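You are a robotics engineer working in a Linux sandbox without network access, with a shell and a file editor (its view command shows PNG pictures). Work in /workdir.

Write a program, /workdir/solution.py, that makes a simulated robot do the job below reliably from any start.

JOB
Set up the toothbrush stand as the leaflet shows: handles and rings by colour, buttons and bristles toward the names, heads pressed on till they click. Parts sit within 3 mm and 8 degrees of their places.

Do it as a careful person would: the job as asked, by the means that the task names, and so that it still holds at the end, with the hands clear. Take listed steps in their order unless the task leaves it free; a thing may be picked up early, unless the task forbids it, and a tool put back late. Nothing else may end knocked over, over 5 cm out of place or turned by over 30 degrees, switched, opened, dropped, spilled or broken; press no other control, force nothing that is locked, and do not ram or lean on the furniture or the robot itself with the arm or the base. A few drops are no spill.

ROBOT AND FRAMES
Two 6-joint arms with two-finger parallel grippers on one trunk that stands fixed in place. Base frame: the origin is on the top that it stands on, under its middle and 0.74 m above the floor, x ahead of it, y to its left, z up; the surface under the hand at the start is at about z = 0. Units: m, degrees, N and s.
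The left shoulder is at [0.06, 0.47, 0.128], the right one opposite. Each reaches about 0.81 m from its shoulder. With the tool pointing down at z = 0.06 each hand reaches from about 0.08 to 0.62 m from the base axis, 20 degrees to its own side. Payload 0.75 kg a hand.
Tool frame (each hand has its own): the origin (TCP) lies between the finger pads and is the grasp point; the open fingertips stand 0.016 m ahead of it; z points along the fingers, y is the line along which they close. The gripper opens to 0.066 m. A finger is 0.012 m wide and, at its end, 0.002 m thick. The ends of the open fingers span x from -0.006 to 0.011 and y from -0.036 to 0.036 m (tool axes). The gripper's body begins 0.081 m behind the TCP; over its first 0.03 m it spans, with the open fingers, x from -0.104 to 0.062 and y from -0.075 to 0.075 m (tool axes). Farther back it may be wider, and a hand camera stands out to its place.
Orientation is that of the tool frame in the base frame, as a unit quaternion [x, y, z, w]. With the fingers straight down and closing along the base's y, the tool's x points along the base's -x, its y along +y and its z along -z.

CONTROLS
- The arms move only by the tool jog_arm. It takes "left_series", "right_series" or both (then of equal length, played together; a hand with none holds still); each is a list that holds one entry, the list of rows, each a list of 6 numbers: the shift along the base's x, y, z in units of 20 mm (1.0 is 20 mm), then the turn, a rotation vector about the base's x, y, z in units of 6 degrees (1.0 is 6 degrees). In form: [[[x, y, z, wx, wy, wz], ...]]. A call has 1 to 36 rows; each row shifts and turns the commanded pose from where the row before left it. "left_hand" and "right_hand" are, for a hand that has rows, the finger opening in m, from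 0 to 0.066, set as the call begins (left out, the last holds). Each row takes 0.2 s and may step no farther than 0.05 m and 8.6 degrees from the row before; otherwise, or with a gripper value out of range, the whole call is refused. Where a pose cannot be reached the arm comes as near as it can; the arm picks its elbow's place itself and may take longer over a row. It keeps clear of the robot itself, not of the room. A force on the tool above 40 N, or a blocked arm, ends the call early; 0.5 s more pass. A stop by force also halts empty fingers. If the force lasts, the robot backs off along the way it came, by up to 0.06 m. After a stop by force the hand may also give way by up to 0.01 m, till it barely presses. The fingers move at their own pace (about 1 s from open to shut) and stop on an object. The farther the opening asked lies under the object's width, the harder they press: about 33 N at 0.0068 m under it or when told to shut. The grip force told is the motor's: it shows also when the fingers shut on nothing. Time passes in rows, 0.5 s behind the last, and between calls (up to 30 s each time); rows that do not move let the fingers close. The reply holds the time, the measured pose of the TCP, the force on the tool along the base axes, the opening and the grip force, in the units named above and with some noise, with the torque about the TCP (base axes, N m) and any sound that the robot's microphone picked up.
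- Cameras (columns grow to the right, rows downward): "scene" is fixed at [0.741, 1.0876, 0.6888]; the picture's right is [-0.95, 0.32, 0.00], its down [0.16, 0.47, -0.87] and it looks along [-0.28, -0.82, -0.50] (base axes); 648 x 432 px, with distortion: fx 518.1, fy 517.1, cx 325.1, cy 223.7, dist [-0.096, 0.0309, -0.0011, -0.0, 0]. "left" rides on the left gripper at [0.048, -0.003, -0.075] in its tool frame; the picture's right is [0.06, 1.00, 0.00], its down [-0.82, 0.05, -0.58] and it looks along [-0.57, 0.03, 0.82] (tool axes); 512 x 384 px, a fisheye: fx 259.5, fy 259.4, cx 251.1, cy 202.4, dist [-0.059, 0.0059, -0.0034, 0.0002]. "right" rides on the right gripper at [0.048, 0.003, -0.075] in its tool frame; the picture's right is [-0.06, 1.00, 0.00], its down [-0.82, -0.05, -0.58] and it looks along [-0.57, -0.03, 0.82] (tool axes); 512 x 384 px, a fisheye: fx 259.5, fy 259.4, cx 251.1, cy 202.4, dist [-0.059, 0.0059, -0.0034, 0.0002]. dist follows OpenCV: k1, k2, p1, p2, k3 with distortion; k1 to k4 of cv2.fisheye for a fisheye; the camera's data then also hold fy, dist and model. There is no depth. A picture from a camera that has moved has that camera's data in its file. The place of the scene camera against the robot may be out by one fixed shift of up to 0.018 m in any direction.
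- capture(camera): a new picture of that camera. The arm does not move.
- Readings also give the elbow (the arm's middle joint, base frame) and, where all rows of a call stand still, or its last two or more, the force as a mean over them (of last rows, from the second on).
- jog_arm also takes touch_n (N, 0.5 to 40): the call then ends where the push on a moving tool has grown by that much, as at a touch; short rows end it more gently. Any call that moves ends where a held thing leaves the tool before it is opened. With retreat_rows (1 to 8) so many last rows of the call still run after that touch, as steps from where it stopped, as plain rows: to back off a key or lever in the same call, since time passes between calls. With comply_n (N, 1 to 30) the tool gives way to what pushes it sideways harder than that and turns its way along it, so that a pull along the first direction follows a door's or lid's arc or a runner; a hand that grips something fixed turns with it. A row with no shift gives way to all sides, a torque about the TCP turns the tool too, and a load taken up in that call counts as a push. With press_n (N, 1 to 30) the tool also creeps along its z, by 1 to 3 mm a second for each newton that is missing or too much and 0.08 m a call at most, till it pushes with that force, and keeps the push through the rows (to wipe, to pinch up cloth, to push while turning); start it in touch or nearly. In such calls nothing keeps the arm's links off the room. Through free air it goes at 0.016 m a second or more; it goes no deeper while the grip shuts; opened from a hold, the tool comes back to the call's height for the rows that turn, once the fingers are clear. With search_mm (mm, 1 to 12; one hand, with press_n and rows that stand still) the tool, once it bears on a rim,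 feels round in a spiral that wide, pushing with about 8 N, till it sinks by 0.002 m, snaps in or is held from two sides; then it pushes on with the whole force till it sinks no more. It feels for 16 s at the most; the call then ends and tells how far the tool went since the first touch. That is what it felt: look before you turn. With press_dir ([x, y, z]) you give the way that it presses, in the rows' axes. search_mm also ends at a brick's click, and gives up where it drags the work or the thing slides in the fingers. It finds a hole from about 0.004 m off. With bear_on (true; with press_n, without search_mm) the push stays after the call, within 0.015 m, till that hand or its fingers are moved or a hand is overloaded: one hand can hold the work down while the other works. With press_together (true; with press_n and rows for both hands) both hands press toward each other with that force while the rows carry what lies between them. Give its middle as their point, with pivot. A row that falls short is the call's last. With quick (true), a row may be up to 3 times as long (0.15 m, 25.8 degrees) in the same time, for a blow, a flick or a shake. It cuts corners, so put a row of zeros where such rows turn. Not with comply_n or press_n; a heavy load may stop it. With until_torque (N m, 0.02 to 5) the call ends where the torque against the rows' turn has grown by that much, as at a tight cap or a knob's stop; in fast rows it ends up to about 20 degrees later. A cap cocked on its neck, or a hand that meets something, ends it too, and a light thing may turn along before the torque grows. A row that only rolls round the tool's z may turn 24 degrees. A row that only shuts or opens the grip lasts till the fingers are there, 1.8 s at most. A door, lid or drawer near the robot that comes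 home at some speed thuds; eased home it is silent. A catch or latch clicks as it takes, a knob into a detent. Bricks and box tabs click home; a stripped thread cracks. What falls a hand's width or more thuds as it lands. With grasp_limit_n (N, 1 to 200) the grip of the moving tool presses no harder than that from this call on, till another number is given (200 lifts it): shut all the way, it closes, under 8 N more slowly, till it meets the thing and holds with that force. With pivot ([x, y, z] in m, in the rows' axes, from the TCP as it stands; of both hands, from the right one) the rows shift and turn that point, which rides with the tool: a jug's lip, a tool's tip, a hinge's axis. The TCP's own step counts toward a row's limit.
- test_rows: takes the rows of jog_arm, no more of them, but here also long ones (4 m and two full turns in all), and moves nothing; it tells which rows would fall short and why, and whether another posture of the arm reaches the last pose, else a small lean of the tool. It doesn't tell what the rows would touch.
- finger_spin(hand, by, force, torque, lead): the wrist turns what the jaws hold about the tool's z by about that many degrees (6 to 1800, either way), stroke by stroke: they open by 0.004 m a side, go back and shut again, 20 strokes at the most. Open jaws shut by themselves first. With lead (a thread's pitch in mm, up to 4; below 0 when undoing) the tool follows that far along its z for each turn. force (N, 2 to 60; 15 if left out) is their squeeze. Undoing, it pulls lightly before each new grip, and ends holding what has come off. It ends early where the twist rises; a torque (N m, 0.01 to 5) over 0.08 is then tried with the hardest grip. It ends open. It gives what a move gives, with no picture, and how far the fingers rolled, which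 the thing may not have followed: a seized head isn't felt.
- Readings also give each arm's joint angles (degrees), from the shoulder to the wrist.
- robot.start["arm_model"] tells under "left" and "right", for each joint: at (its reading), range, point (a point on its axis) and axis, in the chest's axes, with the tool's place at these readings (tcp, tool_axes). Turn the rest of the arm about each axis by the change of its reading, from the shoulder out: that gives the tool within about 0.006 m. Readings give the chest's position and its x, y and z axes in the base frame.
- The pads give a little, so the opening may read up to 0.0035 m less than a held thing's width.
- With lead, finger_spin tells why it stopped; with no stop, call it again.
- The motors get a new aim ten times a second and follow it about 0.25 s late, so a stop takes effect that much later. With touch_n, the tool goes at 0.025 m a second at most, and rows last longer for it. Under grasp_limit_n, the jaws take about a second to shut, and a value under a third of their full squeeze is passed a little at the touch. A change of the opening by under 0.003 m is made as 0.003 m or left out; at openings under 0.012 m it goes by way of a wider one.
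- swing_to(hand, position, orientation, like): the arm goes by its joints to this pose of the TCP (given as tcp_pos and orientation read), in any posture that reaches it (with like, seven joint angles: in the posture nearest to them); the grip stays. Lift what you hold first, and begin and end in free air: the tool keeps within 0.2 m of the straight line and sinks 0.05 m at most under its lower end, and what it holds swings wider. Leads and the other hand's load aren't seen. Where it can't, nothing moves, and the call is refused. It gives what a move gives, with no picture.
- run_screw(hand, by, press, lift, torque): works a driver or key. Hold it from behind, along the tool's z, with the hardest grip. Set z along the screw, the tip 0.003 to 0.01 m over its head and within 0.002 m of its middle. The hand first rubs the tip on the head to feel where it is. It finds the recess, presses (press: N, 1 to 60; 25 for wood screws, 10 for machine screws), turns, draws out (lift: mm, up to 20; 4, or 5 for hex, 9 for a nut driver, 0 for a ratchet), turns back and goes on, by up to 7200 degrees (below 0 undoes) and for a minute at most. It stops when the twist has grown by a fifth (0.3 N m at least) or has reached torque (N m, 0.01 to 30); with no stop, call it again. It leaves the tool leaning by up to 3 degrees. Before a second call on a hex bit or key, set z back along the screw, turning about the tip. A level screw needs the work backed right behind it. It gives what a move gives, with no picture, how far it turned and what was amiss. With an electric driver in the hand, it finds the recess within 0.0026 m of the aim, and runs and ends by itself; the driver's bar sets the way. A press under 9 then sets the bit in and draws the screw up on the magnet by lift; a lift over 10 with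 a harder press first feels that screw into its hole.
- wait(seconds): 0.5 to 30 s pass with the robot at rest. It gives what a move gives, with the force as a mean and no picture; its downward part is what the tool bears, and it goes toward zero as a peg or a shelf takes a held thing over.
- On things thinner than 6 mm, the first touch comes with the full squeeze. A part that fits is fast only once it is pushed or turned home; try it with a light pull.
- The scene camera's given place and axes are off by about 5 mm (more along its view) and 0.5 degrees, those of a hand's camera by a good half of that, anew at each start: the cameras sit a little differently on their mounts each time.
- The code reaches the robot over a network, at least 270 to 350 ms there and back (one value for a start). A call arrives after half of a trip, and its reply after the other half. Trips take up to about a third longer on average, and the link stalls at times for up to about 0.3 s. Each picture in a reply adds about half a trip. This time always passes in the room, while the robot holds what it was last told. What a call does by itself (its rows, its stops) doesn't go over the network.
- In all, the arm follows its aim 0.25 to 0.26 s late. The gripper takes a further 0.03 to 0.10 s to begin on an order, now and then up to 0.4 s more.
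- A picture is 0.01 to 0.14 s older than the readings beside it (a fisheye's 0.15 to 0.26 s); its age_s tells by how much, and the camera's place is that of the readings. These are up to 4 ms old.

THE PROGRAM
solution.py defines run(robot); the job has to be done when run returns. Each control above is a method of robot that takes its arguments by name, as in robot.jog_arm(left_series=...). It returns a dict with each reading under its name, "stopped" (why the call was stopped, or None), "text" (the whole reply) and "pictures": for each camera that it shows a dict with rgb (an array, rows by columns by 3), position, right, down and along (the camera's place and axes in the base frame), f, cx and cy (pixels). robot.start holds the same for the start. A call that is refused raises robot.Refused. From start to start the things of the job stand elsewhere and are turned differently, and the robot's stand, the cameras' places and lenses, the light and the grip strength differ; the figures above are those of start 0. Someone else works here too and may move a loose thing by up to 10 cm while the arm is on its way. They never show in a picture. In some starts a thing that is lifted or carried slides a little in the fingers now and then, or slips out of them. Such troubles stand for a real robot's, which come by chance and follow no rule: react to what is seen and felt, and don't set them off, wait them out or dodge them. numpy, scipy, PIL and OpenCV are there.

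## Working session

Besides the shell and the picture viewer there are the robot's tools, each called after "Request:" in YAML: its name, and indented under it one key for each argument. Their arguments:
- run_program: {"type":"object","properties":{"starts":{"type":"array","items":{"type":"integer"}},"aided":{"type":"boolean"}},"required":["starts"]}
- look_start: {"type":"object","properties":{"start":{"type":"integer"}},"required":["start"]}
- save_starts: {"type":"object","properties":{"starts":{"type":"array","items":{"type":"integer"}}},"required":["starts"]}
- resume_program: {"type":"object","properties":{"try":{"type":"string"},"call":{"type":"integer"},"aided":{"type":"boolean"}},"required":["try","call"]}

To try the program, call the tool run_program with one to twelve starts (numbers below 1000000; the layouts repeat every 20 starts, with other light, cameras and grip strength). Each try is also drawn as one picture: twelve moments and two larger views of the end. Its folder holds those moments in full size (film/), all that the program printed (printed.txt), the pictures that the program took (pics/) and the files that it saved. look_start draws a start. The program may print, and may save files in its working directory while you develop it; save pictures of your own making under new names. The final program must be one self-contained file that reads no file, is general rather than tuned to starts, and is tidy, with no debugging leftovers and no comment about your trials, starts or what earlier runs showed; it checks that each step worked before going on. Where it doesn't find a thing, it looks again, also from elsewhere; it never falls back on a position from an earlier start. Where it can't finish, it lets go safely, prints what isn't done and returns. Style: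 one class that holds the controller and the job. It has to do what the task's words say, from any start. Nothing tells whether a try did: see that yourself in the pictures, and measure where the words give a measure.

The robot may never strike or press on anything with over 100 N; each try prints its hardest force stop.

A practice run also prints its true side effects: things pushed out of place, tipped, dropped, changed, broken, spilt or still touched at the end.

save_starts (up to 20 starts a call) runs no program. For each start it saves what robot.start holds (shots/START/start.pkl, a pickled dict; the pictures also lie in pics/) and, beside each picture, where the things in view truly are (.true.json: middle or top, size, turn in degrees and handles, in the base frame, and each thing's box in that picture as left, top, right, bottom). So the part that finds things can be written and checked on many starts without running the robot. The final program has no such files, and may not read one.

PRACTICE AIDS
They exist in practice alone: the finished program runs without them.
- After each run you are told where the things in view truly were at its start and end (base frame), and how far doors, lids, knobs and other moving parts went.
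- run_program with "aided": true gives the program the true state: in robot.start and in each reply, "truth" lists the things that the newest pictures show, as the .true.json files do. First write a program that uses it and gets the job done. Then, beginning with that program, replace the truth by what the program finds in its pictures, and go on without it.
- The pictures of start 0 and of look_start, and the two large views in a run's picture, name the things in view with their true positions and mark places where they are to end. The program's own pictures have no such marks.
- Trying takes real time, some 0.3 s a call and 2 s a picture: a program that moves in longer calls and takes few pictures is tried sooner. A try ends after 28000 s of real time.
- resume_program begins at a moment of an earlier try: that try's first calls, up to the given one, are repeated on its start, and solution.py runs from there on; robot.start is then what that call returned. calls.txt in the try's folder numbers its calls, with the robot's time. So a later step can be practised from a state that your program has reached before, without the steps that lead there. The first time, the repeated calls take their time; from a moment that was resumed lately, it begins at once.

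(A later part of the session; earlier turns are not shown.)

```bash
cd /workdir && cat src/10_base.py src/20_shapes.py src/27_grips.py
```

```text
"""Sets up the family toothbrush stand: handles, rings, heads and cup, in the leaflet's order."""
from types import SimpleNamespace as Record

import cv2
import numpy as np
from scipy import ndimage
from scipy.spatial import ConvexHull
from scipy.spatial.transform import Rotation

DEG = np.pi / 180
UP = np.array([0.0, 0.0, 1.0])
HANDS = ('left', 'right')
OTHER = {'left': 'right', 'right': 'left'}
OPEN = 0.066


class Setback(Exception):
    """A step did not work out and may be tried anew."""


# ---------------------------------------------------------------- poses

def unit(v):
    return v / np.maximum(np.linalg.norm(v, axis=-1, keepdims=True), 1e-12)


def turn(w):
    """Rotation matrix of a rotation vector."""
    return cv2.Rodrigues(np.asarray(w, float))[0]


def turn_of(R):
    """Rotation vector of a rotation matrix."""
    return Rotation.from_matrix(R).as_rotvec()


def about(axis, angle):
    """Rotation matrices about a coordinate axis, for one angle or many."""
    angle = np.asarray(angle, float)
    i, j = (axis + 1) % 3, (axis + 2) % 3
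    R = np.zeros(angle.shape + (3, 3))
    R[..., axis, axis] = 1
    R[..., i, i] = R[..., j, j] = np.cos(angle)
    R[..., j, i] = np.sin(angle)
    R[..., i, j] = -R[..., j, i]
    return R


def pose(p=(0, 0, 0), R=np.eye(3)):
    """Homogeneous matrices of places and rotations."""
    p, R = np.asarray(p, float), np.asarray(R, float)
    T = np.zeros(np.broadcast_shapes(p.shape[:-1], R.shape[:-2]) + (4, 4))
    T[..., :3, :3], T[..., :3, 3], T[..., 3, 3] = R, p, 1
    return T


def inverse(T):
    R = np.swapaxes(T[..., :3, :3], -1, -2)
    return pose(-(R @ T[..., :3, 3:])[..., 0], R)


def carry(T, points):
    return np.asarray(points, float) @ np.swapaxes(T[..., :3, :3], -1, -2) + (
        T[..., None, :3, 3] if T.ndim > 2 else T[:3, 3])


def shifted(T, d):
    T = T.copy()
    T[..., :3, 3] += d
    return T


def nudged(T, d):
    """The pose shifted by d[:3] and turned about its own origin by d[3:]."""
    return pose(T[:3, 3] + d[:3], turn(d[3:]) @ T[:3, :3])


def gap(A, B):
    """The nudge that takes pose A to pose B."""
    return np.r_[B[:3, 3] - A[:3, 3], turn_of(B[:3, :3] @ A[:3, :3].T)]


def upright(p, yaw=0.0):
    return pose(p, about(2, yaw))


def yaw_of(T):
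    return np.arctan2(T[1, 0] - T[0, 1], T[0, 0] + T[1, 1])


def tilt_of(T):
    return np.arccos(np.clip(T[2, 2], -1, 1))


def wrap(a):
    return (a + np.pi) % (2 * np.pi) - np.pi


def hand_axes(heading, pitch):
    """Tool axes with the fingers down, leant by pitch toward heading; the camera looks that way."""
    return about(2, heading) @ about(1, np.pi - np.asarray(pitch))


# ---------------------------------------------------------------- the arms

SHOULDER = {'left': np.array([0.06, 0.47, 0.128]), 'right': np.array([0.06, -0.47, 0.128])}
JOINT_SIGNS = {'left': np.array([-1, 1, 1, -1, 1, -1]), 'right': np.ones(6)}
JOINT_RANGE = np.array([[-175, -104, 2, -175, -105, -175], [175, 70, 178, 175, 126, 175]]) * DEG
UPPER_ARM = np.array([0.05955, 0.0, 0.3])
FOREARM = 0.3
WRIST = 0.1998


def chain(hand, q):
    """Tool pose, elbow, wrist and the six joint axes at joint angles q (one set or many)."""
    q = np.asarray(q, float)
    waist = about(2, q[..., 0])
    elbow = SHOULDER[hand] + waist @ about(1, q[..., 1]) @ UPPER_ARM
    forearm = waist @ about(1, q[..., 1] + q[..., 2])
    wrist = elbow + FOREARM * forearm[..., 2]
    rolled = forearm @ about(2, q[..., 3])
    R = rolled @ about(1, q[..., 4]) @ about(2, q[..., 5])
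    axes = np.stack([waist[..., 2], waist[..., 1], waist[..., 1],
                     forearm[..., 2], rolled[..., 1], R[..., 2]], -2)
    return pose(wrist + WRIST * R[..., 2], R), elbow, wrist, axes


def forward(hand, q):
    return chain(hand, q)[0]


def jacobian(hand, q):
    T, elbow, wrist, axes = chain(hand, q)
    pivots = np.array([SHOULDER[hand], SHOULDER[hand], elbow, wrist, wrist, wrist])
    return np.vstack([np.cross(axes, T[:3, 3] - pivots).T, axes.T])


def backward(hand, T, bend=1):
    """Joint angles for tool poses, with the wrist bent to the given side; NaN beyond reach."""
    w = T[..., :3, 3] - WRIST * T[..., :3, 2] - SHOULDER[hand]
    upper, offset = np.linalg.norm(UPPER_ARM), np.arctan2(UPPER_ARM[0], UPPER_ARM[2])
    d = np.linalg.norm(w, axis=-1)
    d = np.where((d < upper + FOREARM) & (d > 0.02), d, np.nan)
    waist = np.arctan2(w[..., 1], w[..., 0])
    shoulder = (np.arctan2(np.hypot(w[..., 0], w[..., 1]), w[..., 2]) - offset
                - np.arccos((upper ** 2 + d * d - FOREARM ** 2) / (2 * upper * d)))
    elbow = offset + np.pi - np.arccos((upper ** 2 + FOREARM ** 2 - d * d) / (2 * upper * FOREARM))
    M = np.swapaxes(about(2, waist) @ about(1, shoulder + elbow), -1, -2) @ T[..., :3, :3]
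    return np.stack([waist, shoulder, elbow,
                     np.arctan2(bend * M[..., 1, 2], bend * M[..., 0, 2]),
                     bend * np.arccos(np.clip(M[..., 2, 2], -1, 1)),
                     np.arctan2(bend * M[..., 2, 1], -bend * M[..., 2, 0])], -1)


def joints_near(hand, T, q, firmness=1e-4):
    """Joint angles that reach pose T from the posture q; damped where the arm is singular."""
    weight = np.array([1, 1, 1, 0.15, 0.15, 0.15])
    for _ in range(5):
        J = jacobian(hand, q) * weight[:, None]
        miss = gap(forward(hand, q), T) * weight
        q = q + np.linalg.solve(J.T @ J + firmness ** 2 * np.eye(6), J.T @ miss)
    return q


def weight_torque(hand, q):
    """The torque of the arm's own weight about each joint."""
    T, elbow, wrist, axes = chain(hand, q)
    base = SHOULDER[hand]
    masses = np.array([0.79, 0.32, 0.41, 0.115, 0.9])
    centres = np.array([base + 0.65 * (elbow - base), elbow + 0.35 * (wrist - elbow),
                        elbow + 0.85 * (wrist - elbow), wrist + 0.045 * T[:3, 2],
                        wrist + T[:3, :3] @ [-0.012, 0, 0.085]])
    borne = np.triu(np.ones((6, 5)), -1) * masses
    pivots = np.array([base, base, elbow, wrist, wrist, wrist])
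    moments = borne @ centres - borne.sum(1)[:, None] * pivots
    return (axes * np.cross(moments, -9.81 * UP)).sum(1)


# ---------------------------------------------------------------- cameras

def pixels(view, X):
    """Pixels of points given in the camera's axes."""
    X = np.asarray(X, float)
    k = view.dist
    if view.fisheye:
        r = np.maximum(np.hypot(X[..., 0], X[..., 1]), 1e-12)
        t = np.minimum(np.arctan2(r, X[..., 2]), 1.5)
        s = t * t
        m = X[..., :2] * (t * (1 + s * (k[0] + s * (k[1] + s * (k[2] + s * k[3])))) / r)[..., None]
    else:
        m = np.clip(X[..., :2] / np.maximum(X[..., 2:], 1e-3), -1.5, 1.5)
        x, y = m[..., 0], m[..., 1]
        s = x * x + y * y
        m = m * (1 + s * (k[0] + s * (k[1] + s * k[4])))[..., None] + np.stack(
            [2 * k[2] * x * y + k[3] * (s + 2 * x * x), k[2] * (s + 2 * y * y) + 2 * k[3] * x * y], -1)
    return m * view.focal + view.centre


def project(view, points):
    return pixels(view, carry(inverse(view.T), points))


def rays(view, uv):
    """Directions, in base axes, in which these pixels look."""
    goal = (np.asarray(uv, float) - view.centre) / view.focal
    m = goal.copy()
    for _ in range(8):
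        t = np.maximum(np.linalg.norm(m, axis=-1, keepdims=True), 1e-9)
        X = np.concatenate([m * np.sin(t) / t, np.cos(t)] if view.fisheye else [m, np.ones_like(t)], -1)
        m += goal - (pixels(view, X) - view.centre) / view.focal
    return unit(X) @ view.T[:3, :3].T


def on_level(view, uv, z):
    """Where the rays of these pixels meet the level z."""
    d, eye = rays(view, uv), view.T[:3, 3]
    return eye + d * ((z - eye[2]) / np.minimum(d[..., 2], -1e-3))[..., None]


def sample(image, uv):
    """Bilinear samples of an image at pixels of any array shape; zero outside."""
    flat = np.asarray(uv, np.float32).reshape(-1, 2)
    grid = np.zeros((-(-max(len(flat), 1) // 512) * 512, 2), np.float32)
    grid[:len(flat)] = flat
    found = cv2.remap(image, grid.reshape(-1, 512, 2), None, cv2.INTER_LINEAR)
    return found.reshape((len(grid),) + image.shape[2:])[:len(flat)].reshape(np.shape(uv)[:-1] + image.shape[2:])


# ---------------------------------------------------------------- the parts
# A part's frame has its origin in the middle of its foot and z along its axis.
# Buttons, bristles and the names on the stand face its -y.

COLOURS = ('teal', 'blue', 'pink', 'yellow')
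HOLE_X = np.array([-0.125, -0.070, -0.015, 0.040, 0.112])
HOLE_RADIUS = np.array([0.0144, 0.0144, 0.0144, 0.0144, 0.0244])
HOLE_FLOOR = 0.010
SLABS = {'stand': np.array([0.32, 0.08, 0.03]), 'block': np.array([0.056, 0.25, 0.024]),
         'board': np.array([0.11, 0.25, 0.012])}
SHOULDER_Z = 0.118
SHAFT_TOP = 0.148
BUTTON_Z = 0.081
RING_HEIGHT = 0.008
HEAD_SEAT = 0.1285

# Profiles (radius, height) of the round parts, walked with the material on the left.
PROFILES = {kind: np.array(profile) / 1000 for kind, profile in {
    'handle': [[0, 0], [14, 0], [14, 97.7], [9.55, 117.8], [4.75, 117.8], [4.75, 125.8], [1.9, 125.8], [1.9, 146.8],
               [1.1, 148], [0, 148]],
    'ring': [[5.9, 0], [9, 0], [9, 8], [5.9, 8], [5.9, 0]],
    'head': [[0, 0], [6.55, 0], [6.55, 6.3], [3.25, 41], [2.83, 56], [0, 56]],
    'cup': [[0, 0], [24, 0], [24, 28], [27, 73.4], [25.7, 75], [24, 73.8], [21.5, 4], [0, 4]]}.items()}
# The plate and the bristles of a head, as boxes with rounded edges: middle, half size, rounding.
BRUSH = [(np.array([0, 0, 68]) / 1000, np.array([5.45, 2.7, 12]) / 1000, 0.0016),
         (np.array([0, -6.5, 68]) / 1000, np.array([4.7, 5, 10.35]) / 1000, 0.0005)]

# Edges of a finger that stand out in the hand camera; y counts outward from half the opening.
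FINGER_EDGES = np.array([[[7.0, 0, 15.5], [-0.3, 0, 15.5]], [[-2.3, 0.2, 13.5], [-25.1, 6.6, -48.6]],
                         [[9.0, 3.6, 11.9], [16.4, 19.9, -25.5]]]) / 1000
FINGER_HULLS = [np.array(hull) / 1000 for hull in (
    [[8.3, 0, 15.5], [-1.6, 0, 15.5], [8.3, 2, 15.5], [-30, 7.5, -60], [19, 26, -39], [19, 6, -42], [-20, 35, -60]],
    [[19, 6, -42], [29, 7, -50], [29, 24, -50], [19, 30, -40], [29, 7, -60], [29, 40, -66], [-22, 8, -64],
     [-22, 8, -80], [29, 7, -80], [29, 45, -80]])]
PAD = np.array([0.0033, 0.0, 0.0155])


def stroke(a, b, step):
    """Points about a step apart along a straight edge, with its direction."""
    a, b = np.asarray(a, float), np.asarray(b, float)
    n = int(np.clip(np.linalg.norm(b - a) / step, 2, 40))
    return a + (b - a) * ((np.arange(n) + 0.5) / n)[:, None], np.tile(unit(b - a), (n, 1))


def hoop(radius, z, step):
    """Points about a step apart round a circle on the z axis, with their radial directions."""
    n = int(np.clip(2 * np.pi * radius / step, 10, 48))
    a = (np.arange(n) + 0.5) * 2 * np.pi / n
    radial = np.c_[np.cos(a), np.sin(a), 0 * a]
    return radius * radial + z * UP, radial


def gather(pieces):
    """Joins (points, directions, outward directions, kind of edge) into one outline."""
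    if not pieces:
        return np.zeros((0, 3)), np.zeros((0, 3)), np.zeros((0, 3)), np.zeros(0)
    return tuple(np.concatenate([np.broadcast_to(p[i], p[0].shape if i < 3 else len(p[0])) for p in pieces])
                 for i in range(4))


def inside_profile(profile, points):
    """Whether points lie within the round part with this profile."""
    r, z = np.hypot(points[..., 0], points[..., 1]), points[..., 2]
    inside = np.zeros(r.shape, bool)
    for (r0, z0), (r1, z1) in zip(profile[:-1], profile[1:]):
        if z0 != z1:
            inside ^= ((z0 > z) != (z1 > z)) & (r < r0 + (z - z0) * (r1 - r0) / (z1 - z0))
    return inside


def round_outline(profile, eye, step, creases=()):
    """The outline of a round part seen from eye: kind 1 for its silhouette, 0 for a crease."""
    edge = np.diff(profile, axis=0)
    normals = unit(np.c_[edge[:, 1], -edge[:, 0]])
    distance, bearing = max(np.hypot(eye[0], eye[1]), 1e-6), np.arctan2(eye[1], eye[0])
    pieces = []
    for i, (nr, nz) in enumerate(normals):
        (r0, z0), (r1, z1) = profile[i], profile[i + 1]
        grazing = (nr * r0 - nz * (eye[2] - z0)) / (nr * distance) if nr > 0.5 else 2
        for side in (-1, 1) if abs(grazing) < 0.97 else ():
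            radial = about(2, bearing + side * np.arccos(grazing))[:, 0]
            pieces.append(stroke(r0 * radial + z0 * UP, r1 * radial + z1 * UP, step) + (nr * radial + nz * UP, 1))
        if r0 == 0:
            continue
        points, radial = hoop(r0, z0, step)
        faces = [n[0] * radial + n[1] * UP for n in (normals[i - 1], normals[i])]
        seen = [(face * unit(eye - points)).sum(1) > 0 for face in faces]
        convex = edge[i - 1, 0] * edge[i, 1] - edge[i - 1, 1] * edge[i, 0] > 0
        for kind, keep in ((1, (seen[0] != seen[1]) & convex), (0, seen[0] & seen[1] & (i in creases))):
            pieces.append((points[keep], np.cross(UP, radial[keep]), (faces[0] + faces[1])[keep], kind))
    return pieces


def box_outline(middle, half, rounding, eye, step):
    """The silhouette of a box with rounded edges."""
    core, pieces = half - rounding, []
    for i, j, k in ((0, 1, 2), (1, 2, 0), (2, 0, 1)):
        for sj, sk in ((-1, -1), (-1, 1), (1, -1), (1, 1)):
            along, out_j, out_k = np.eye(3)[[i, j, k]] * [[1], [sj], [sk]]
            centre = middle + core * (out_j + out_k)
            if ((eye - centre) @ out_j > 0) != ((eye - centre) @ out_k > 0):
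                outward = unit(np.cross(along, eye - centre))
                outward *= np.sign(outward @ (out_j + out_k))
                centre = centre + rounding * outward
                pieces.append(stroke(centre - core * along, centre + core * along, step) + (outward, 1))
    return pieces


def inside_part(kind, points):
    inside = inside_profile(PROFILES[kind], points)
    for middle, half, rounding in BRUSH if kind == 'head' else ():
        inside |= np.linalg.norm(np.maximum(np.abs(points - middle) - half + rounding, 0), axis=-1) < rounding
    return inside


def slab_outline(kind, eye, step):
    """The edges of a slab's top that show against the table, and the rims of the stand's holes."""
    size = SLABS[kind]
    corners = np.array([[-1, -1], [1, -1], [1, 1], [-1, 1]]) * size[:2] / 2
    pieces = []
    for a, b in zip(corners, np.roll(corners, -1, 0)):
        outward = np.r_[unit(a + b), 0]
        facing = outward @ (eye - np.r_[a, 0]) > 0
        z = 0 if facing and kind != 'stand' else size[2]
        pieces.append(stroke(np.r_[a, z], np.r_[b, z], step) + (outward, 0 if facing and kind == 'stand' else 1))
    for x, radius in zip(HOLE_X, HOLE_RADIUS) if kind == 'stand' else ():
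        points, radial = hoop(radius, size[2], step)
        pieces.append((points + [x, 0, 0], np.cross(UP, radial), -radial, 2))
    return gather(pieces)


def finger_outline(opening):
    pieces = []
    for side in (-1, 1):
        for (a, b), step, outward in zip(FINGER_EDGES, (0.001, 0.0025, 0.002), (UP, (-1, -1, 0), (1, 1, 0))):
            ends = (np.array([a, b]) + [0, opening / 2, 0]) * [1, side, 1]
            pieces.append(stroke(ends[0], ends[1], step) + (np.array(outward) * [1, side, 1], 3))
    return gather(pieces)


def outline(kind, eye, step):
    if kind in SLABS:
        return slab_outline(kind, eye, step)
    pieces = round_outline(PROFILES[kind], eye, step, {'handle': (4,), 'ring': (3,), 'cup': (3, 5)}.get(kind, ()))
    for box in BRUSH if kind == 'head' else ():
        pieces += box_outline(*box, eye, step)
    points, along, outward, kinds = gather(pieces)
    sight = unit(eye - points)[:, None] * np.r_[-np.geomspace(0.0008, 0.03, 10), np.geomspace(0.0008, 0.12, 16)][:, None]
    blocked = inside_part(kind, (points + 0.0002 * unit(outward))[:, None] + sight)
    clear = ~blocked[:, 10:].any(1) & ~(blocked[:, :10].any(1) & (kind == 'head'))
    return points[clear], along[clear], outward[clear], kinds[clear]


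def find_edges(image, uv, normals, reach, polarity):
    """How far along each normal the best edge lies, and how strong it is."""
    t = np.arange(-reach - 1.5, reach + 1.51, 0.5)
    across = normals[:, None, None] * t[:, None, None]
    beside = normals[:, None, None, ::-1] * [-1, 1] * np.array([-1, 0, 1])[:, None]
    slope = 2 * ndimage.gaussian_filter1d(sample(image, uv[:, None, None] + across + beside).mean(2),
                                          1.3, axis=1, order=1, mode='nearest')
    strength = np.linalg.norm(slope, axis=2) * (slope.sum(2) * polarity[:, None] >= 0)
    peak = np.zeros(strength.shape, bool)
    peak[:, 2:-2] = (strength[:, 2:-2] >= strength[:, 1:-3]) & (strength[:, 2:-2] > strength[:, 3:-1])
    i = np.argmax(np.sqrt(strength) * peak * np.exp(-0.5 * (t / reach) ** 2), 1).clip(1, len(t) - 2)
    k = np.arange(len(uv))
    a, b, c = strength[k, i - 1], strength[k, i], strength[k, i + 1]
    return t[i] + np.clip(0.25 * (a - c) / np.minimum(a - 2 * b + c, -1e-6), -0.5, 0.5), b * peak[k, i]


def lever(arm):
    """How a nudge about one point shows at another, arm away."""
    M = np.eye(6)
    M[:3, 3:] = np.cross(arm, np.eye(3))
    return M


# ---------------------------------------------------------------- bulk, for keeping clear

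FINGER_BALLS = np.array([[0.4, 2, 13.5, 2], [6.2, 2, 13.5, 2], [-1, 3.5, 7, 3], [6.8, 3.5, 7, 3],
                         [-3, 6, -2, 4.5], [7, 6, -2, 4.5], [-5.5, 9.5, -14, 6.5], [7, 9.5, -14, 6.5],
                         [-9, 13.5, -28, 9], [8, 13.5, -28, 9], [-12, 18, -44, 12], [11, 18, -44, 12],
                         [-14, 22, -62, 16], [14, 22, -60, 16], [-10, 6, -14, 4], [11, 6, -14, 4],
                         [-15, 8, -28, 5], [13, 8, -28, 5], [-20, 10, -44, 6], [15, 10, -41, 6],
                         [23, 13, -54, 9], [23, 13, -69, 9], [22, 29, -57, 11]]) / 1000
BODY_BALLS = np.array([[x, y, -97, 20] for x in (-10, 10) for y in (-57, -30, 0, 30, 57)] + [
    [46, 0, -88, 20], [-82, 0, -106, 29], [-46, 0, -120, 22], [0, 0, -135, 36], [0, 0, -168, 35],
    [0, 0, -200, 36]]) / 1000
LINK_RADIUS = 0.035
BASE_BALLS = np.array([[0, 0, -90, 75], [0, 0, -40, 62], [0, 0, 0, 55], [-130, 0, -100, 65]]) / 1000
PART_BALLS = {'handle': [[0, 0, z, 14] for z in range(14, 115, 16)] + [[0, 0, 128, 6], [0, 0, 138, 3], [0, 0, 147, 3]],
              'ring': [[4.5 * np.cos(a), 4.5 * np.sin(a), 4, 5] for a in np.arange(6) * np.pi / 3],
              'head': [[0, 0, 6, 6.5], [0, 0, 17, 6], [0, 0, 28, 5], [0, 0, 38, 4], [0, 0, 47, 4],
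                       [0, -3, 61, 9], [0, -3, 72, 9]],
              'cup': [[x, y, z, 14] for z in (14, 38, 62) for x, y in ((13, 0), (-13, 0), (0, 13), (0, -13),
                                                                      (9, 9), (-9, 9), (9, -9), (-9, -9))]}
PART_BALLS = {kind: np.array(balls) / 1000 for kind, balls in PART_BALLS.items()}
PEG_BALLS = np.array([[0.028, y, z, 0.003] for y in (-0.09, -0.03, 0.03, 0.09) for z in (0.018, 0.025)])
LEAFLET = np.array([[-0.21, -0.0965, 0], [0.21, -0.0965, 0], [0.21, 0.045, 0.265], [-0.21, 0.045, 0.265]])
LEAFLET_BULK = np.vstack([LEAFLET, LEAFLET[:2] * [1, -1, 1]])
POST_BALLS = np.array([[0, 0, 0.02, 0.047], [0, 0, 0.06, 0.042]] + [
    [-0.13 * t, 0, 0.07 + 0.53 * t, 0.026] for t in np.linspace(0.05, 1, 20)] + [[-0.1, 0, 0.8, 0.15]])


def tool_balls(opening):
    finger = FINGER_BALLS + [0, opening / 2, 0, 0]
    return np.vstack([finger, finger * [1, -1, 1, 1], BODY_BALLS])


def arm_balls(hand, q):
    """Centres of the balls along the upper arm, and of those along the forearm."""
    q = np.asarray(q, float)
    _, elbow, wrist, _ = chain(hand, q)
    axes = (about(2, q[..., 0]) @ about(1, q[..., 1]))[..., None, :, :]
    upper = np.array([[t, side] for t in np.linspace(1 / 3, 1, 5) for side in (-0.033, 0.033)])
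    fore = np.array([[0, -0.03], [0, 0.03], [1, -0.02], [1, 0.02], [2, 0], [3, 0], [4, 0], [5, 0]]) / [6, 1]
    return (SHOULDER[hand] + upper[:, :1] * UPPER_ARM[2] * axes[..., 2] + upper[:, 1:] * axes[..., 1],
            elbow[..., None, :] + fore[:, :1] * (wrist - elbow)[..., None, :] + fore[:, 1:] * axes[..., 1])


def box_distance(points, T, half):
    d = np.abs(carry(inverse(T), points)) - half
    return np.linalg.norm(np.maximum(d, 0), axis=-1) + np.minimum(d.max(-1), 0)


def box_corners(half):
    return np.array([[x, y, z] for x in (-1, 1) for y in (-1, 1) for z in (0, 1)]) * half


def solid_distance(points, corners):
    """A close lower bound of the distance from the convex hull of these corners."""
    bevels = [v for v in np.ndindex(3, 3, 2) if v != (1, 1, 0)]
    normals = np.vstack([ConvexHull(corners).equations[:, :3], unit(np.array(bevels) - [1.0, 1, 0])])
    return (points @ normals.T - (corners @ normals.T).max(0)).max(-1)


def ball_distance(points, balls):
    flat = points.reshape(-1, 3)
    square = (flat * flat).sum(1)[:, None] - 2 * flat @ balls[:, :3].T + (balls[:, :3] ** 2).sum(1)
    return (np.sqrt(np.maximum(square, 0)) - balls[:, 3]).min(1).reshape(points.shape[:-1])


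# ---------------------------------------------------------------- ways to hold the parts

# For each grip: its height on the part, the width there, the step of its headings round the part,
# its pitches against the part's axis, and what speaks against it.
GRIPS = {'handle': [(0.088, 0.028, 15, range(-60, 91, 15), 0)],
         'ring': [(0.004, 0.018, 15, range(-90, 91, 10), 0)],
         'head': [(0.066, 0.011, 180, range(-60, 81, 10), 0), (0.03, 0.0086, 15, (-75, -60, -45, -30, 30, 45, 60, 75), 0.7)],
         'cup': [(0.05, 0.051, 15, range(-60, 76, 15), 0)]}
OPENING = {'handle': 0.040, 'ring': 0.030, 'head': 0.030, 'cup': OPEN}
SQUEEZE = {'handle': 200, 'ring': 200, 'head': 200, 'cup': 22}
BEST_PITCH = {'handle': 15 * DEG, 'ring': 5 * DEG, 'head': 10 * DEG, 'cup': 15 * DEG}
# How far over its seat a part first has to fit, how far aside it may be there, and how hard it may be pressed.
ENTRY = {'handle': 0.020, 'ring': 0.008, 'head': SHAFT_TOP - HEAD_SEAT, 'cup': 0.020}
PLAY = {'handle': 0.0006, 'ring': 0.0012, 'head': 0.0018, 'cup': 0.0006}
PRESS = {'handle': 8, 'ring': 0, 'head': 36, 'cup': 12}
HOVER = 0.045
FACED = ('handle', 'head')
SPINS = upright(np.zeros(3), np.arange(0, 360, 15) * DEG)
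RING_FLIPPED = pose(RING_HEIGHT * UP, about(0, np.pi))


def lowest(kind, T):
    """The height of a round part's lowest point."""
    radius, z = PROFILES[kind].T
    return T[2, 3] + (z * T[2, 2] - radius * np.sin(tilt_of(T))).min()


def grasps(kind, T):
    """Tool poses in the frame of a part that rests at T, with their widths and what speaks against them."""
    rows, lying = [], tilt_of(T) > 15 * DEG
    for height, width, step, pitches, against in GRIPS[kind]:
        headings = np.arctan2(T[2, 1], T[2, 0]) + np.array([0, np.pi]) if lying else np.arange(90, 450, step) * DEG
        rows += [(height, width, heading, pitch * DEG, against) for heading in headings for pitch in pitches
                 if not (lying and step == 180)]
    height, width, heading, pitch, against = np.array(rows).T
    R = hand_axes(heading, pitch)
    depth = 0.004 + 0.005 * np.abs(np.sin(pitch)) * (kind != 'ring')
    tools = T @ pose(height[:, None] * UP - R @ PAD + depth[:, None] * R[..., 2], R)
    tips = carry(tools, PAD + np.array([[-0.005, 0, 0], [0.005, 0, 0]]))[..., 2].min(1)
    tools = shifted(tools, np.maximum(lowest(kind, T) + 0.001 - tips, 0)[:, None] * UP)
    return inverse(T) @ tools, width, against + 0.3 * np.abs(pitch - BEST_PITCH[kind]) + 0.25 * (pitch < 0) * (kind != 'ring')


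def leaning(kind, G):
    """How a part leans as it is put on the table with grasps G: a ring falls flat from there by itself."""
    fingers = G[:, :3, 2]
    lean = np.clip(np.arccos(-fingers[:, 2:].clip(-1, 1)) - 45 * DEG, 0, 45 * DEG) * (kind == 'ring')
    R = Rotation.from_rotvec(lean * unit(np.cross(UP, fingers))).as_matrix()
    return pose((0.009 * np.sin(lean) + 0.004 * np.cos(lean)) * UP - 0.004 * R[..., 2], R)
```

```bash
cd /workdir && cat src/50_motion.py src/60_planning.py
```

```text
    # ------------------------------------------------------------ keeping clear

    def distances(self, hand, points, skip=(), skim=np.inf, beside=PARKED):
        """How far points are from the table, all on it and the other arm in the posture beside.

        A flat top more than skim under a point does not count.
        """
        balls = [POST_BALLS, np.vstack(self.robot_balls(OTHER[hand], beside, OPEN)) + [0, 0, 0, 0.01]]
        height = points[..., 2]
        room = np.where(height > skim, 1, height)
        for thing in self.things:
            if thing in skip or any(one.hand == hand for one in [thing] + self.bases(thing)):
                continue
            if thing.kind in SLABS:
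                size = SLABS[thing.kind]
                room = np.minimum(room, np.where(height - size[2] > skim, 1, box_distance(points, thing.T, size * [0.5, 0.5, 1])))
            elif thing.kind == 'leaflet':
                room = np.minimum(room, solid_distance(points, carry(thing.T, LEAFLET_BULK)) - 0.005)
            if thing.kind in PART_BALLS or thing.kind == 'board':
                balls.append(self.balls_of(thing))
        return np.minimum(room, ball_distance(points, np.vstack(balls)))

    def clearance(self, hand, q, opening, load=None, skip=(), grasping=False, beside=PARKED):
        """The least distance from the arm in postures q to anything else.

        load is (kind, pose in the tool's frame) of what it carries. When grasping, the fingertips
        may skim the table and the slabs.
        """
        q = np.atleast_2d(q)
        balls = tool_balls(opening)
        if load:
            balls = np.vstack([balls, np.c_[carry(load[1], PART_BALLS[load[0]][:, :3]), PART_BALLS[load[0]][:, 3]]])
        tool, (upper, fore) = carry(forward(hand, q), balls[:, :3]), arm_balls(hand, q)
        points = np.concatenate([tool, upper, fore], 1)
        radii = np.r_[balls[:, 3], np.full(points.shape[1] - len(balls), LINK_RADIUS)]
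        skim = np.where(grasping & (radii < 0.007), radii - 0.002, np.inf)
        from_base = np.linalg.norm(points[..., :2] - SHOULDER[hand][:2], axis=-1)
        ends = np.minimum(points[..., 1] - self.table[0, 1], self.table[1, 1] - points[..., 1]) + self.overhang
        unseen = np.where((from_base > 0.15) & (self.ceiling > 0), points[..., 2] - self.ceiling, 1)
        room = np.min([self.distances(hand, points, skip, skim, beside), ends, unseen], 0)
        upper_arm = np.linalg.norm(tool[:, :, None] - upper[:, None], axis=-1).min(-1) - LINK_RADIUS
        plate = np.hypot(np.maximum(from_base[:, :len(balls)] - 0.105, 0), np.maximum(tool[..., 2] - 0.012, 0))
        base = ball_distance(tool - SHOULDER[hand], BASE_BALLS) - 0.025
        room[:, :len(balls)] = np.min([room[:, :len(balls)], upper_arm, plate, base], 0)
        return np.nan_to_num((room - radii).min(1), nan=-1)

    def ease(self, hand, q):
        """How far postures are from the joints' ends, from singular ones and from those that the robot has declined."""
        barred = np.min([np.abs(q - one).max(-1) - 8 * DEG for one in self.arms[hand].barred + [np.inf]], 0)
        q = q - self.arms[hand].error[OFFSETS]
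        low = np.maximum(JOINT_RANGE[0] + 6 * DEG, np.array([-180, -180, 24, -180, 14, -180]) * DEG)
        high = JOINT_RANGE[1] - np.array([6, 5, 8, 6, 7, 6]) * DEG
        out = about(1, q[..., 1])[..., 0, :] @ UPPER_ARM + FOREARM * np.sin(q[..., 1] + q[..., 2])
        return np.nan_to_num(np.min([np.minimum(q - low, high - q).min(-1), (out - 0.1) / FOREARM, barred], 0), nan=-1)

    def load_of(self, hand):
        thing = self.arms[hand].load
        return (thing.kind, thing.T) if thing else None

    def route(self, hand, goal):
        """Postures that lead from here to the posture goal through free air; the way that it came is one choice."""
        start, weights = self.true_joints(hand), np.array([0.5, 0.5, 0.35, 0.12, 0.15, 0.06])

        def room(q):
            return self.clearance(hand, q, self.arms[hand].opening, self.load_of(hand), beside=self.arms[OTHER[hand]].q)

        def through(corners):
            legs = [np.linspace(a, b, int(np.linalg.norm((b - a) * weights) / 0.012) + 2)[1:]
                    for a, b in zip([start] + corners, corners + [goal])]
            return np.vstack(legs)

        def shortfall(path):
            gone = np.cumsum(np.linalg.norm(np.diff(np.vstack([start, path]), axis=0) * weights, axis=1))
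            wanted = np.minimum(np.minimum(ends[0] - 0.003 + 0.15 * gone, ends[1] - 0.003 + 0.15 * (gone[-1] - gone)), 0.03)
            return max((wanted - room(path)).max(), min(least_ease, 0) - 2 * DEG - self.ease(hand, path).min())

        def raised(q, lift):
            for inward in (0, 0.4, 0.8, 1.2):
                T = forward(hand, q)
                back = unit((SHOULDER[hand] - T[:3, 3]) * [1, 1, 0])
                above = backward(hand, shifted(T, lift * (UP + inward * back)))
                if self.ease(hand, above) > -3 * DEG:
                    return [above]
            return []

        options = [raised(start, a) * (a > 0) + raised(goal, b) * (b > 0) for a, b in (
            (0, 0), (0.05, 0), (0, 0.05), (0.05, 0.05), (0.12, 0.05), (0.05, 0.12), (0.12, 0.12), (0.2, 0.1),
            (0.1, 0.2), (0.2, 0.2), (0.28, 0.28))]
        trail = self.arms[hand].trail
        options += [trail[::-1][:n] + raised(goal, 0.1) for n in range(2, len(trail) + 1)]
        random, ends, least_ease = self.random, room([start, goal]), self.ease(hand, np.array([start, goal])).min() - DEG
        for _ in range(150):
            middle = start + (goal - start) * random.uniform(0, 1, 6)
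            middle[1:3] = random.uniform([-50, 45], [15, 100]) * DEG
            middle[4] = random.uniform(30, 100) * DEG
            options.append(raised(start, random.uniform(0.02, 0.15)) + [middle] + raised(goal, random.uniform(0.02, 0.15)))
        best = (0.012, None, None)
        for corners in options:
            path = through(corners)
            lacking = shortfall(path)
            if lacking < best[0] and room(path).min() > min(0.006, ends.min() - 0.004):
                best = (lacking, path, corners)
            if best[0] <= 0:
                break
        if best[1] is None:
            raise Setback(f'no free way for the {hand} arm')
        trail[:] = (trail + [start] + best[2] + [goal])[-16:]
        return best[1]

    # ------------------------------------------------------------ moving

    @staticmethod
    def friction(hand, q):
        """Half the band within which each joint's command may move without moving the joint."""
        return FRICTION + FRICTION_PER_LOAD * np.abs(weight_torque(hand, q))

    def send(self, hand, aims, pace=0.04, rest=2, **options):
        """Plays commanded poses as rows, no row longer than pace."""
        arm, rows = self.arms[hand], []
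        for aim in aims:
            d = gap(arm.aim, aim)
            n = int(max(np.linalg.norm(d[:3]) / pace, np.linalg.norm(d[3:]) / (8 * DEG))) + 1
            rows += [(d / n / np.array([0.02] * 3 + [6 * DEG] * 3)).tolist()] * n
            arm.aim = aim
        rows += [[0.0] * 6] * rest
        for i in range(0, len(rows), 36):
            try:
                self.take_reading(self.robot.jog_arm(**{hand + '_series': [rows[i:i + 36]]}, **options))
            except self.robot.Refused as refusal:
                self.guess_aim(hand)
                raise Setback(f'a move was refused: {refusal}')
            stopped = self.reading['stopped']
            if stopped:
                self.guess_aim(hand)
                arm.aim = self.read_pose(hand)
                self.overhang -= 0.015 * ('arm on something' in stopped and abs(self.reading[hand + '_elbow'][1]) > 0.5)
                raise Setback(f'the {hand} arm was stopped: {stopped}')
            if 'out of reach' in self.reading['text']:
                arm.barred = arm.barred[-5:] + [self.posture_for(hand, arm.aim)] * (len(rows) > rest)
                self.guess_aim(hand)
                raise Setback(f'the {hand} arm fell short')
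            if self.has_dropped(hand):
                raise Setback(f'the {arm.load.name} slipped out')

    def guess_aim(self, hand):
        """Takes the commanded pose to be the one that holds the arm where it is, and learns its lag anew."""
        arm = self.arms[hand]
        arm.aim = forward(hand, arm.q - SAG * weight_torque(hand, arm.q))
        arm.lag, arm.doubt = np.tile([0.0, 1.0], (6, 1)), np.tile(np.diag([DEG ** 2, 0.3 ** 2]), (6, 1, 1))

    def has_dropped(self, hand):
        arm = self.arms[hand]
        return bool(arm.load) and (arm.opening < 0.003 or 'left the tool' in str(self.reading['stopped']))

    def follow(self, hand, path, pace=0.04, touching=False, push=np.zeros(6), **options):
        """Leads the joints along true postures, making up for their sag and their friction.

        push holds further torques for the joints. Unless the tool is touching something, what the
        joints then fall short by is learnt for the next move.
        """
        arm = self.arms[hand]
        before = last = arm.q
        way, aims = np.zeros(6), []
        for true in path:
            q = true - self.joint_error(hand, true)
            moving = np.abs(q - last) > 0.02 * DEG
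            way, last = np.where(moving, np.sign(q - last), way), np.where(moving, q, last)
            friction = self.friction(hand, q)
            lead = arm.lag[:, 0] + arm.lag[:, 1] * friction * way + SAG * (push - weight_torque(hand, q))
            aims.append(forward(hand, q + lead))
        self.send(hand, aims, pace, **options)
        if not touching:
            short, moved = q - arm.q, arm.q - before
            if np.abs(short).max() > 8 * DEG:
                self.guess_aim(hand)
                raise Setback(f'the {hand} arm did not arrive')
            slipped = np.sign(moved) * ((way == 0) & (np.abs(moved) > 0.3 * DEG))
            slope = np.c_[np.abs(way + slipped), friction * (way + slipped)]
            arm.doubt += np.diag([0.012 * np.abs(moved).max() + 0.03 * DEG, 0.02]) ** 2
            spread = np.einsum('jab,jb->ja', arm.doubt, slope)
            gain = spread / ((spread * slope).sum(1) + self.scatter(hand, q) ** 2)[:, None]
            arm.lag = arm.lag + gain * (short - arm.lag[:, 1] * friction * slipped)[:, None]
            arm.doubt -= gain[:, :, None] * spread[:, None]

    def scatter(self, hand, q):
        """How far from its aim each joint comes to rest by chance."""
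        return 0.08 * DEG + 0.2 * self.friction(hand, q)

    def posture_for(self, hand, T):
        """The true posture near the present one that puts the tool at T."""
        return joints_near(hand, nudged(T, -self.arms[hand].error[WANDER]), self.true_joints(hand))

    def line(self, hand, T, point=PAD, step=0.004, force=0.0, **options):
        """Moves the tool straight to T, there to push down with the given force.

        Each joint that moves adds scatter, so those that would help less than that in bringing the
        given point of the tool to its place are held still.
        """
        here, start = self.tool(hand), self.true_joints(hand)
        d = gap(here, T)
        n = int(max(np.linalg.norm(d[:3]) / step, np.linalg.norm(d[3:]) / (2 * DEG))) + 1
        parts = np.r_[0.1, np.arange(1, n + 1)] / n if n > 1 else np.ones(1)
        path = np.array([self.posture_for(hand, nudged(here, d * part)) for part in parts])
        J = lever(T[:3, :3] @ point) @ jacobian(hand, path[-1])
        matters = J * np.array([1, 1, 0.3, 0.03, 0.03, 0.02])[:, None]
        noise = np.square(matters * self.scatter(hand, start)).sum(0)
        options_of_joints = []
        for used in JOINT_SETS:
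            change = (start - path[-1]) * ~used
            change[used] = np.linalg.lstsq(matters[:, used], -matters @ change, rcond=None)[0]
            options_of_joints.append((np.square(matters @ change).sum() + noise[used].sum(), used, change))
        _, used, change = min(options_of_joints, key=lambda option: option[0])
        path = np.where(used, path + parts[:, None] * change, start)
        self.follow(hand, path, push=-force * J[2], **options)

    def miss(self, hand, T, point=PAD):
        """How far the given point of the tool is from where it is at pose T."""
        return carry(self.tool(hand), point) - carry(T, point)

    def settle(self, hand, T, point=PAD, tolerance=0.0004, tries=4):
        """Brings the tool to T, till the given point of it is over its place within tolerance."""
        arm = self.arms[hand]
        lag = arm.lag
        for attempt in range(tries):
            off = np.linalg.norm(self.miss(hand, T, point) * [1, 1, 0.3])
            if off < tolerance * (1 + attempt / tries) and np.linalg.norm(gap(self.tool(hand), T)[3:]) < 1.5 * DEG:
                return
            self.line(hand, T, point)
        if self.miss(hand, T, point)[2] > 0.0045:
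            arm.lag = lag
            raise Setback(f'something is in the {hand} hand\'s way')

    def travel(self, hand, T):
        goal = backward(hand, T)
        if self.ease(hand, goal) < -4.5 * DEG:
            raise Setback(f'out of the {hand} arm\'s reach')
        self.go_to_posture(hand, goal)

    def go_to_posture(self, hand, goal):
        path = self.route(hand, goal)
        keep = np.unique(np.r_[np.arange(1, len(path), 2), len(path) - 2, len(path) - 1].clip(0))
        self.follow(hand, path[keep], rest=3)

    def fingers(self, hand, opening, force=200):
        self.send(hand, [], rest=6, grasp_limit_n=force, **{hand + '_hand': float(np.clip(opening, 0, OPEN))})

    # ------------------------------------------------------------ choosing the hand, the grip and the way

    def goal(self, part):
        """The pose in which a part sits in its place; buttons and bristles face as the stand does."""
        T = part.holder.T @ pose(part.seat)
        return T @ upright((0, 0, 0), yaw_of(self.stand.T) - yaw_of(T))

    def offset(self, part):
        """Where a part is against its goal: aside, above, its lean and its turn."""
        T = inverse(self.goal(part)) @ self.where(part)
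        return np.hypot(T[0, 3], T[1, 3]), T[2, 3], tilt_of(T), yaw_of(T) * (part.kind in FACED)

    def engaged(self, part, slack=0.004):
        """Whether a part is in its hole or on its shaft."""
        aside, above, lean, _ = self.offset(part)
        return aside < slack and above < ENTRY[part.kind] - 0.004 and lean < 12 * DEG

    def merit(self, hand, part, tools, lenience=0.0):
        """How well a hand can work on a part at these tool poses: up to 1.5, and -9 where it cannot."""
        flat = tools.reshape(-1, 4, 4)
        q, above = backward(hand, flat), backward(hand, shifted(flat, HOVER * UP))
        lenience = max(lenience, 3 * DEG * (part.hand == hand))
        ease = np.minimum(self.ease(hand, q), self.ease(hand, above)) + lenience
        skip = [part] + (self.riders(part.holder) if part.holder.kind == 'handle' else [])
        merit = np.full(len(flat), -9.0)
        reached = np.flatnonzero((ease > 0) & (np.abs(q - above).max(1) < 35 * DEG))
        for chosen in np.array_split(reached, len(reached) // 400 + 1) if len(reached) else ():
            room = self.clearance(hand, np.vstack([q[chosen], above[chosen]]), OPENING[part.kind], skip=skip, grasping=True)
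            room = room.reshape(2, -1).min(0)
            merit[chosen] = np.where(room > (-0.001 if lenience else 0.001), np.clip(room / 0.015, 0, 1) + np.minimum(ease[chosen] / (24 * DEG), 0.5), -9)
        return merit.reshape(tools.shape[:-2])

    def goal_merit(self, hand, part, G):
        """For each grasp: the merit of bringing the part to its goal with it, and that goal."""
        goals = self.goal(part) @ SPINS[:1 if part.kind in FACED else None]
        merit = self.merit(hand, part, goals[:, None] @ G)
        return merit.max(0), goals[merit.argmax(0)]

    def spots(self, part, hand, n):
        """Free places on the table where a hand may put a part down for a new grip."""
        points = self.table_points(0.015, 0.07)
        reach = [np.linalg.norm(points - SHOULDER[one], axis=1) for one in HANDS]
        points = points[(reach[HANDS.index(hand)] < 0.72) & (np.min(reach, 0) > 0.22)]
        room = np.clip(self.distances(hand, points, [part], 0) / 0.05 - 0.9, 0, 1) * np.where(self.on_table(points, 0.12), 1, 0.1)
        liking = room ** 3 * np.exp(-np.linalg.norm(points - self.goal(part)[:3, 3], axis=1) / 0.15)
        points = points[self.random.choice(len(points), n, p=liking / liking.sum())]
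        return upright(points * [1, 1, 0], self.random.uniform(-np.pi, np.pi, n))

    def onward_merit(self, part, spots):
        """For each spot: the merit of the best way to bring the part from there to its goal."""
        G, _, against = grasps(part.kind, np.eye(4))
        best = np.full(len(spots), -9.0)
        for hand in HANDS:
            there = self.goal_merit(hand, part, G)[0]
            chosen = np.argsort(against - there + self.random.uniform(0, 0.4, len(G)))[:40]
            merit = np.minimum(self.merit(hand, part, spots[:, None] @ G[chosen]), there[chosen]) - against[chosen]
            best = np.maximum(best, merit.max(1))
        return best

    def starts(self, part):
        """The ways in which a part may be held, hand by hand."""
        if part.hand:
            return [Record(hand=part.hand, T=part.T, G=inverse(part.T)[None], width=[None], against=np.zeros(1), merit=np.ones(1))]
        found = []
        for T in [part.T] + [part.T @ RING_FLIPPED] * int(part.kind == 'ring' and tilt_of(part.T) > 70 * DEG):
            G, width, against = grasps(part.kind, T)
            for hand in HANDS:
                merit = self.merit(hand, part, T @ G)
                ok = merit > 0
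                if ok.any():
                    found.append(Record(hand=hand, T=T, G=G[ok], width=width[ok], against=against[ok], merit=merit[ok]))
        return found

    def plan(self, part, whim=0.0, to_goal=True):
        """The best next move of a part: to its goal, or to a spot from which another grip gets it there.

        whim adds chance to the choice, so that what has failed is not simply done again.
        """
        plans = []

        def offer(start, i, worth, target, final):
            plans.append(Record(worth=worth, hand=start.hand, T=start.T, G=start.G[i], width=start.width[i], target=target, final=final))

        starts = self.starts(part)
        for start in starts if to_goal and self.is_known(part) else ():
            merit, goals = self.goal_merit(start.hand, part, start.G)
            worth = np.sort([merit, start.merit], 0).T @ [0.8, 0.2] - start.against + whim * self.random.random(len(merit))
            offer(start, worth.argmax(), worth.max(), goals[worth.argmax()], True)
        for start in starts * 3:
            if any(plan.worth > (0 if part.hand else 0.3) for plan in plans if plan.final or start is starts[0]):
                break
            chosen = np.argsort(start.against - start.merit + self.random.uniform(0, 0.4 + whim, len(start.G)))[:30]
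            spots = self.spots(part, start.hand, 9000 // (len(chosen) + 4))
            targets = spots[:, None] @ leaning(part.kind, start.G[chosen])
            worth = np.minimum(self.merit(start.hand, part, targets @ start.G[chosen]), start.merit[chosen]) - start.against[chosen]
            kept = np.argsort(-np.minimum(worth.max(1), 0.9) + self.random.uniform(0, 0.3, len(spots)))[:120]
            total = np.minimum(worth[kept].max(1), np.maximum(self.onward_merit(part, spots[kept]), -2))
            best = kept[total.argmax()]
            offer(start, chosen[worth[best].argmax()], total.max() - 0.4, targets[best, worth[best].argmax()], False)
        best = max(plans, key=lambda plan: plan.worth, default=None)
        if not best or best.worth < -3:
            raise Setback(f'no way to handle the {part.name}')
        return best
```

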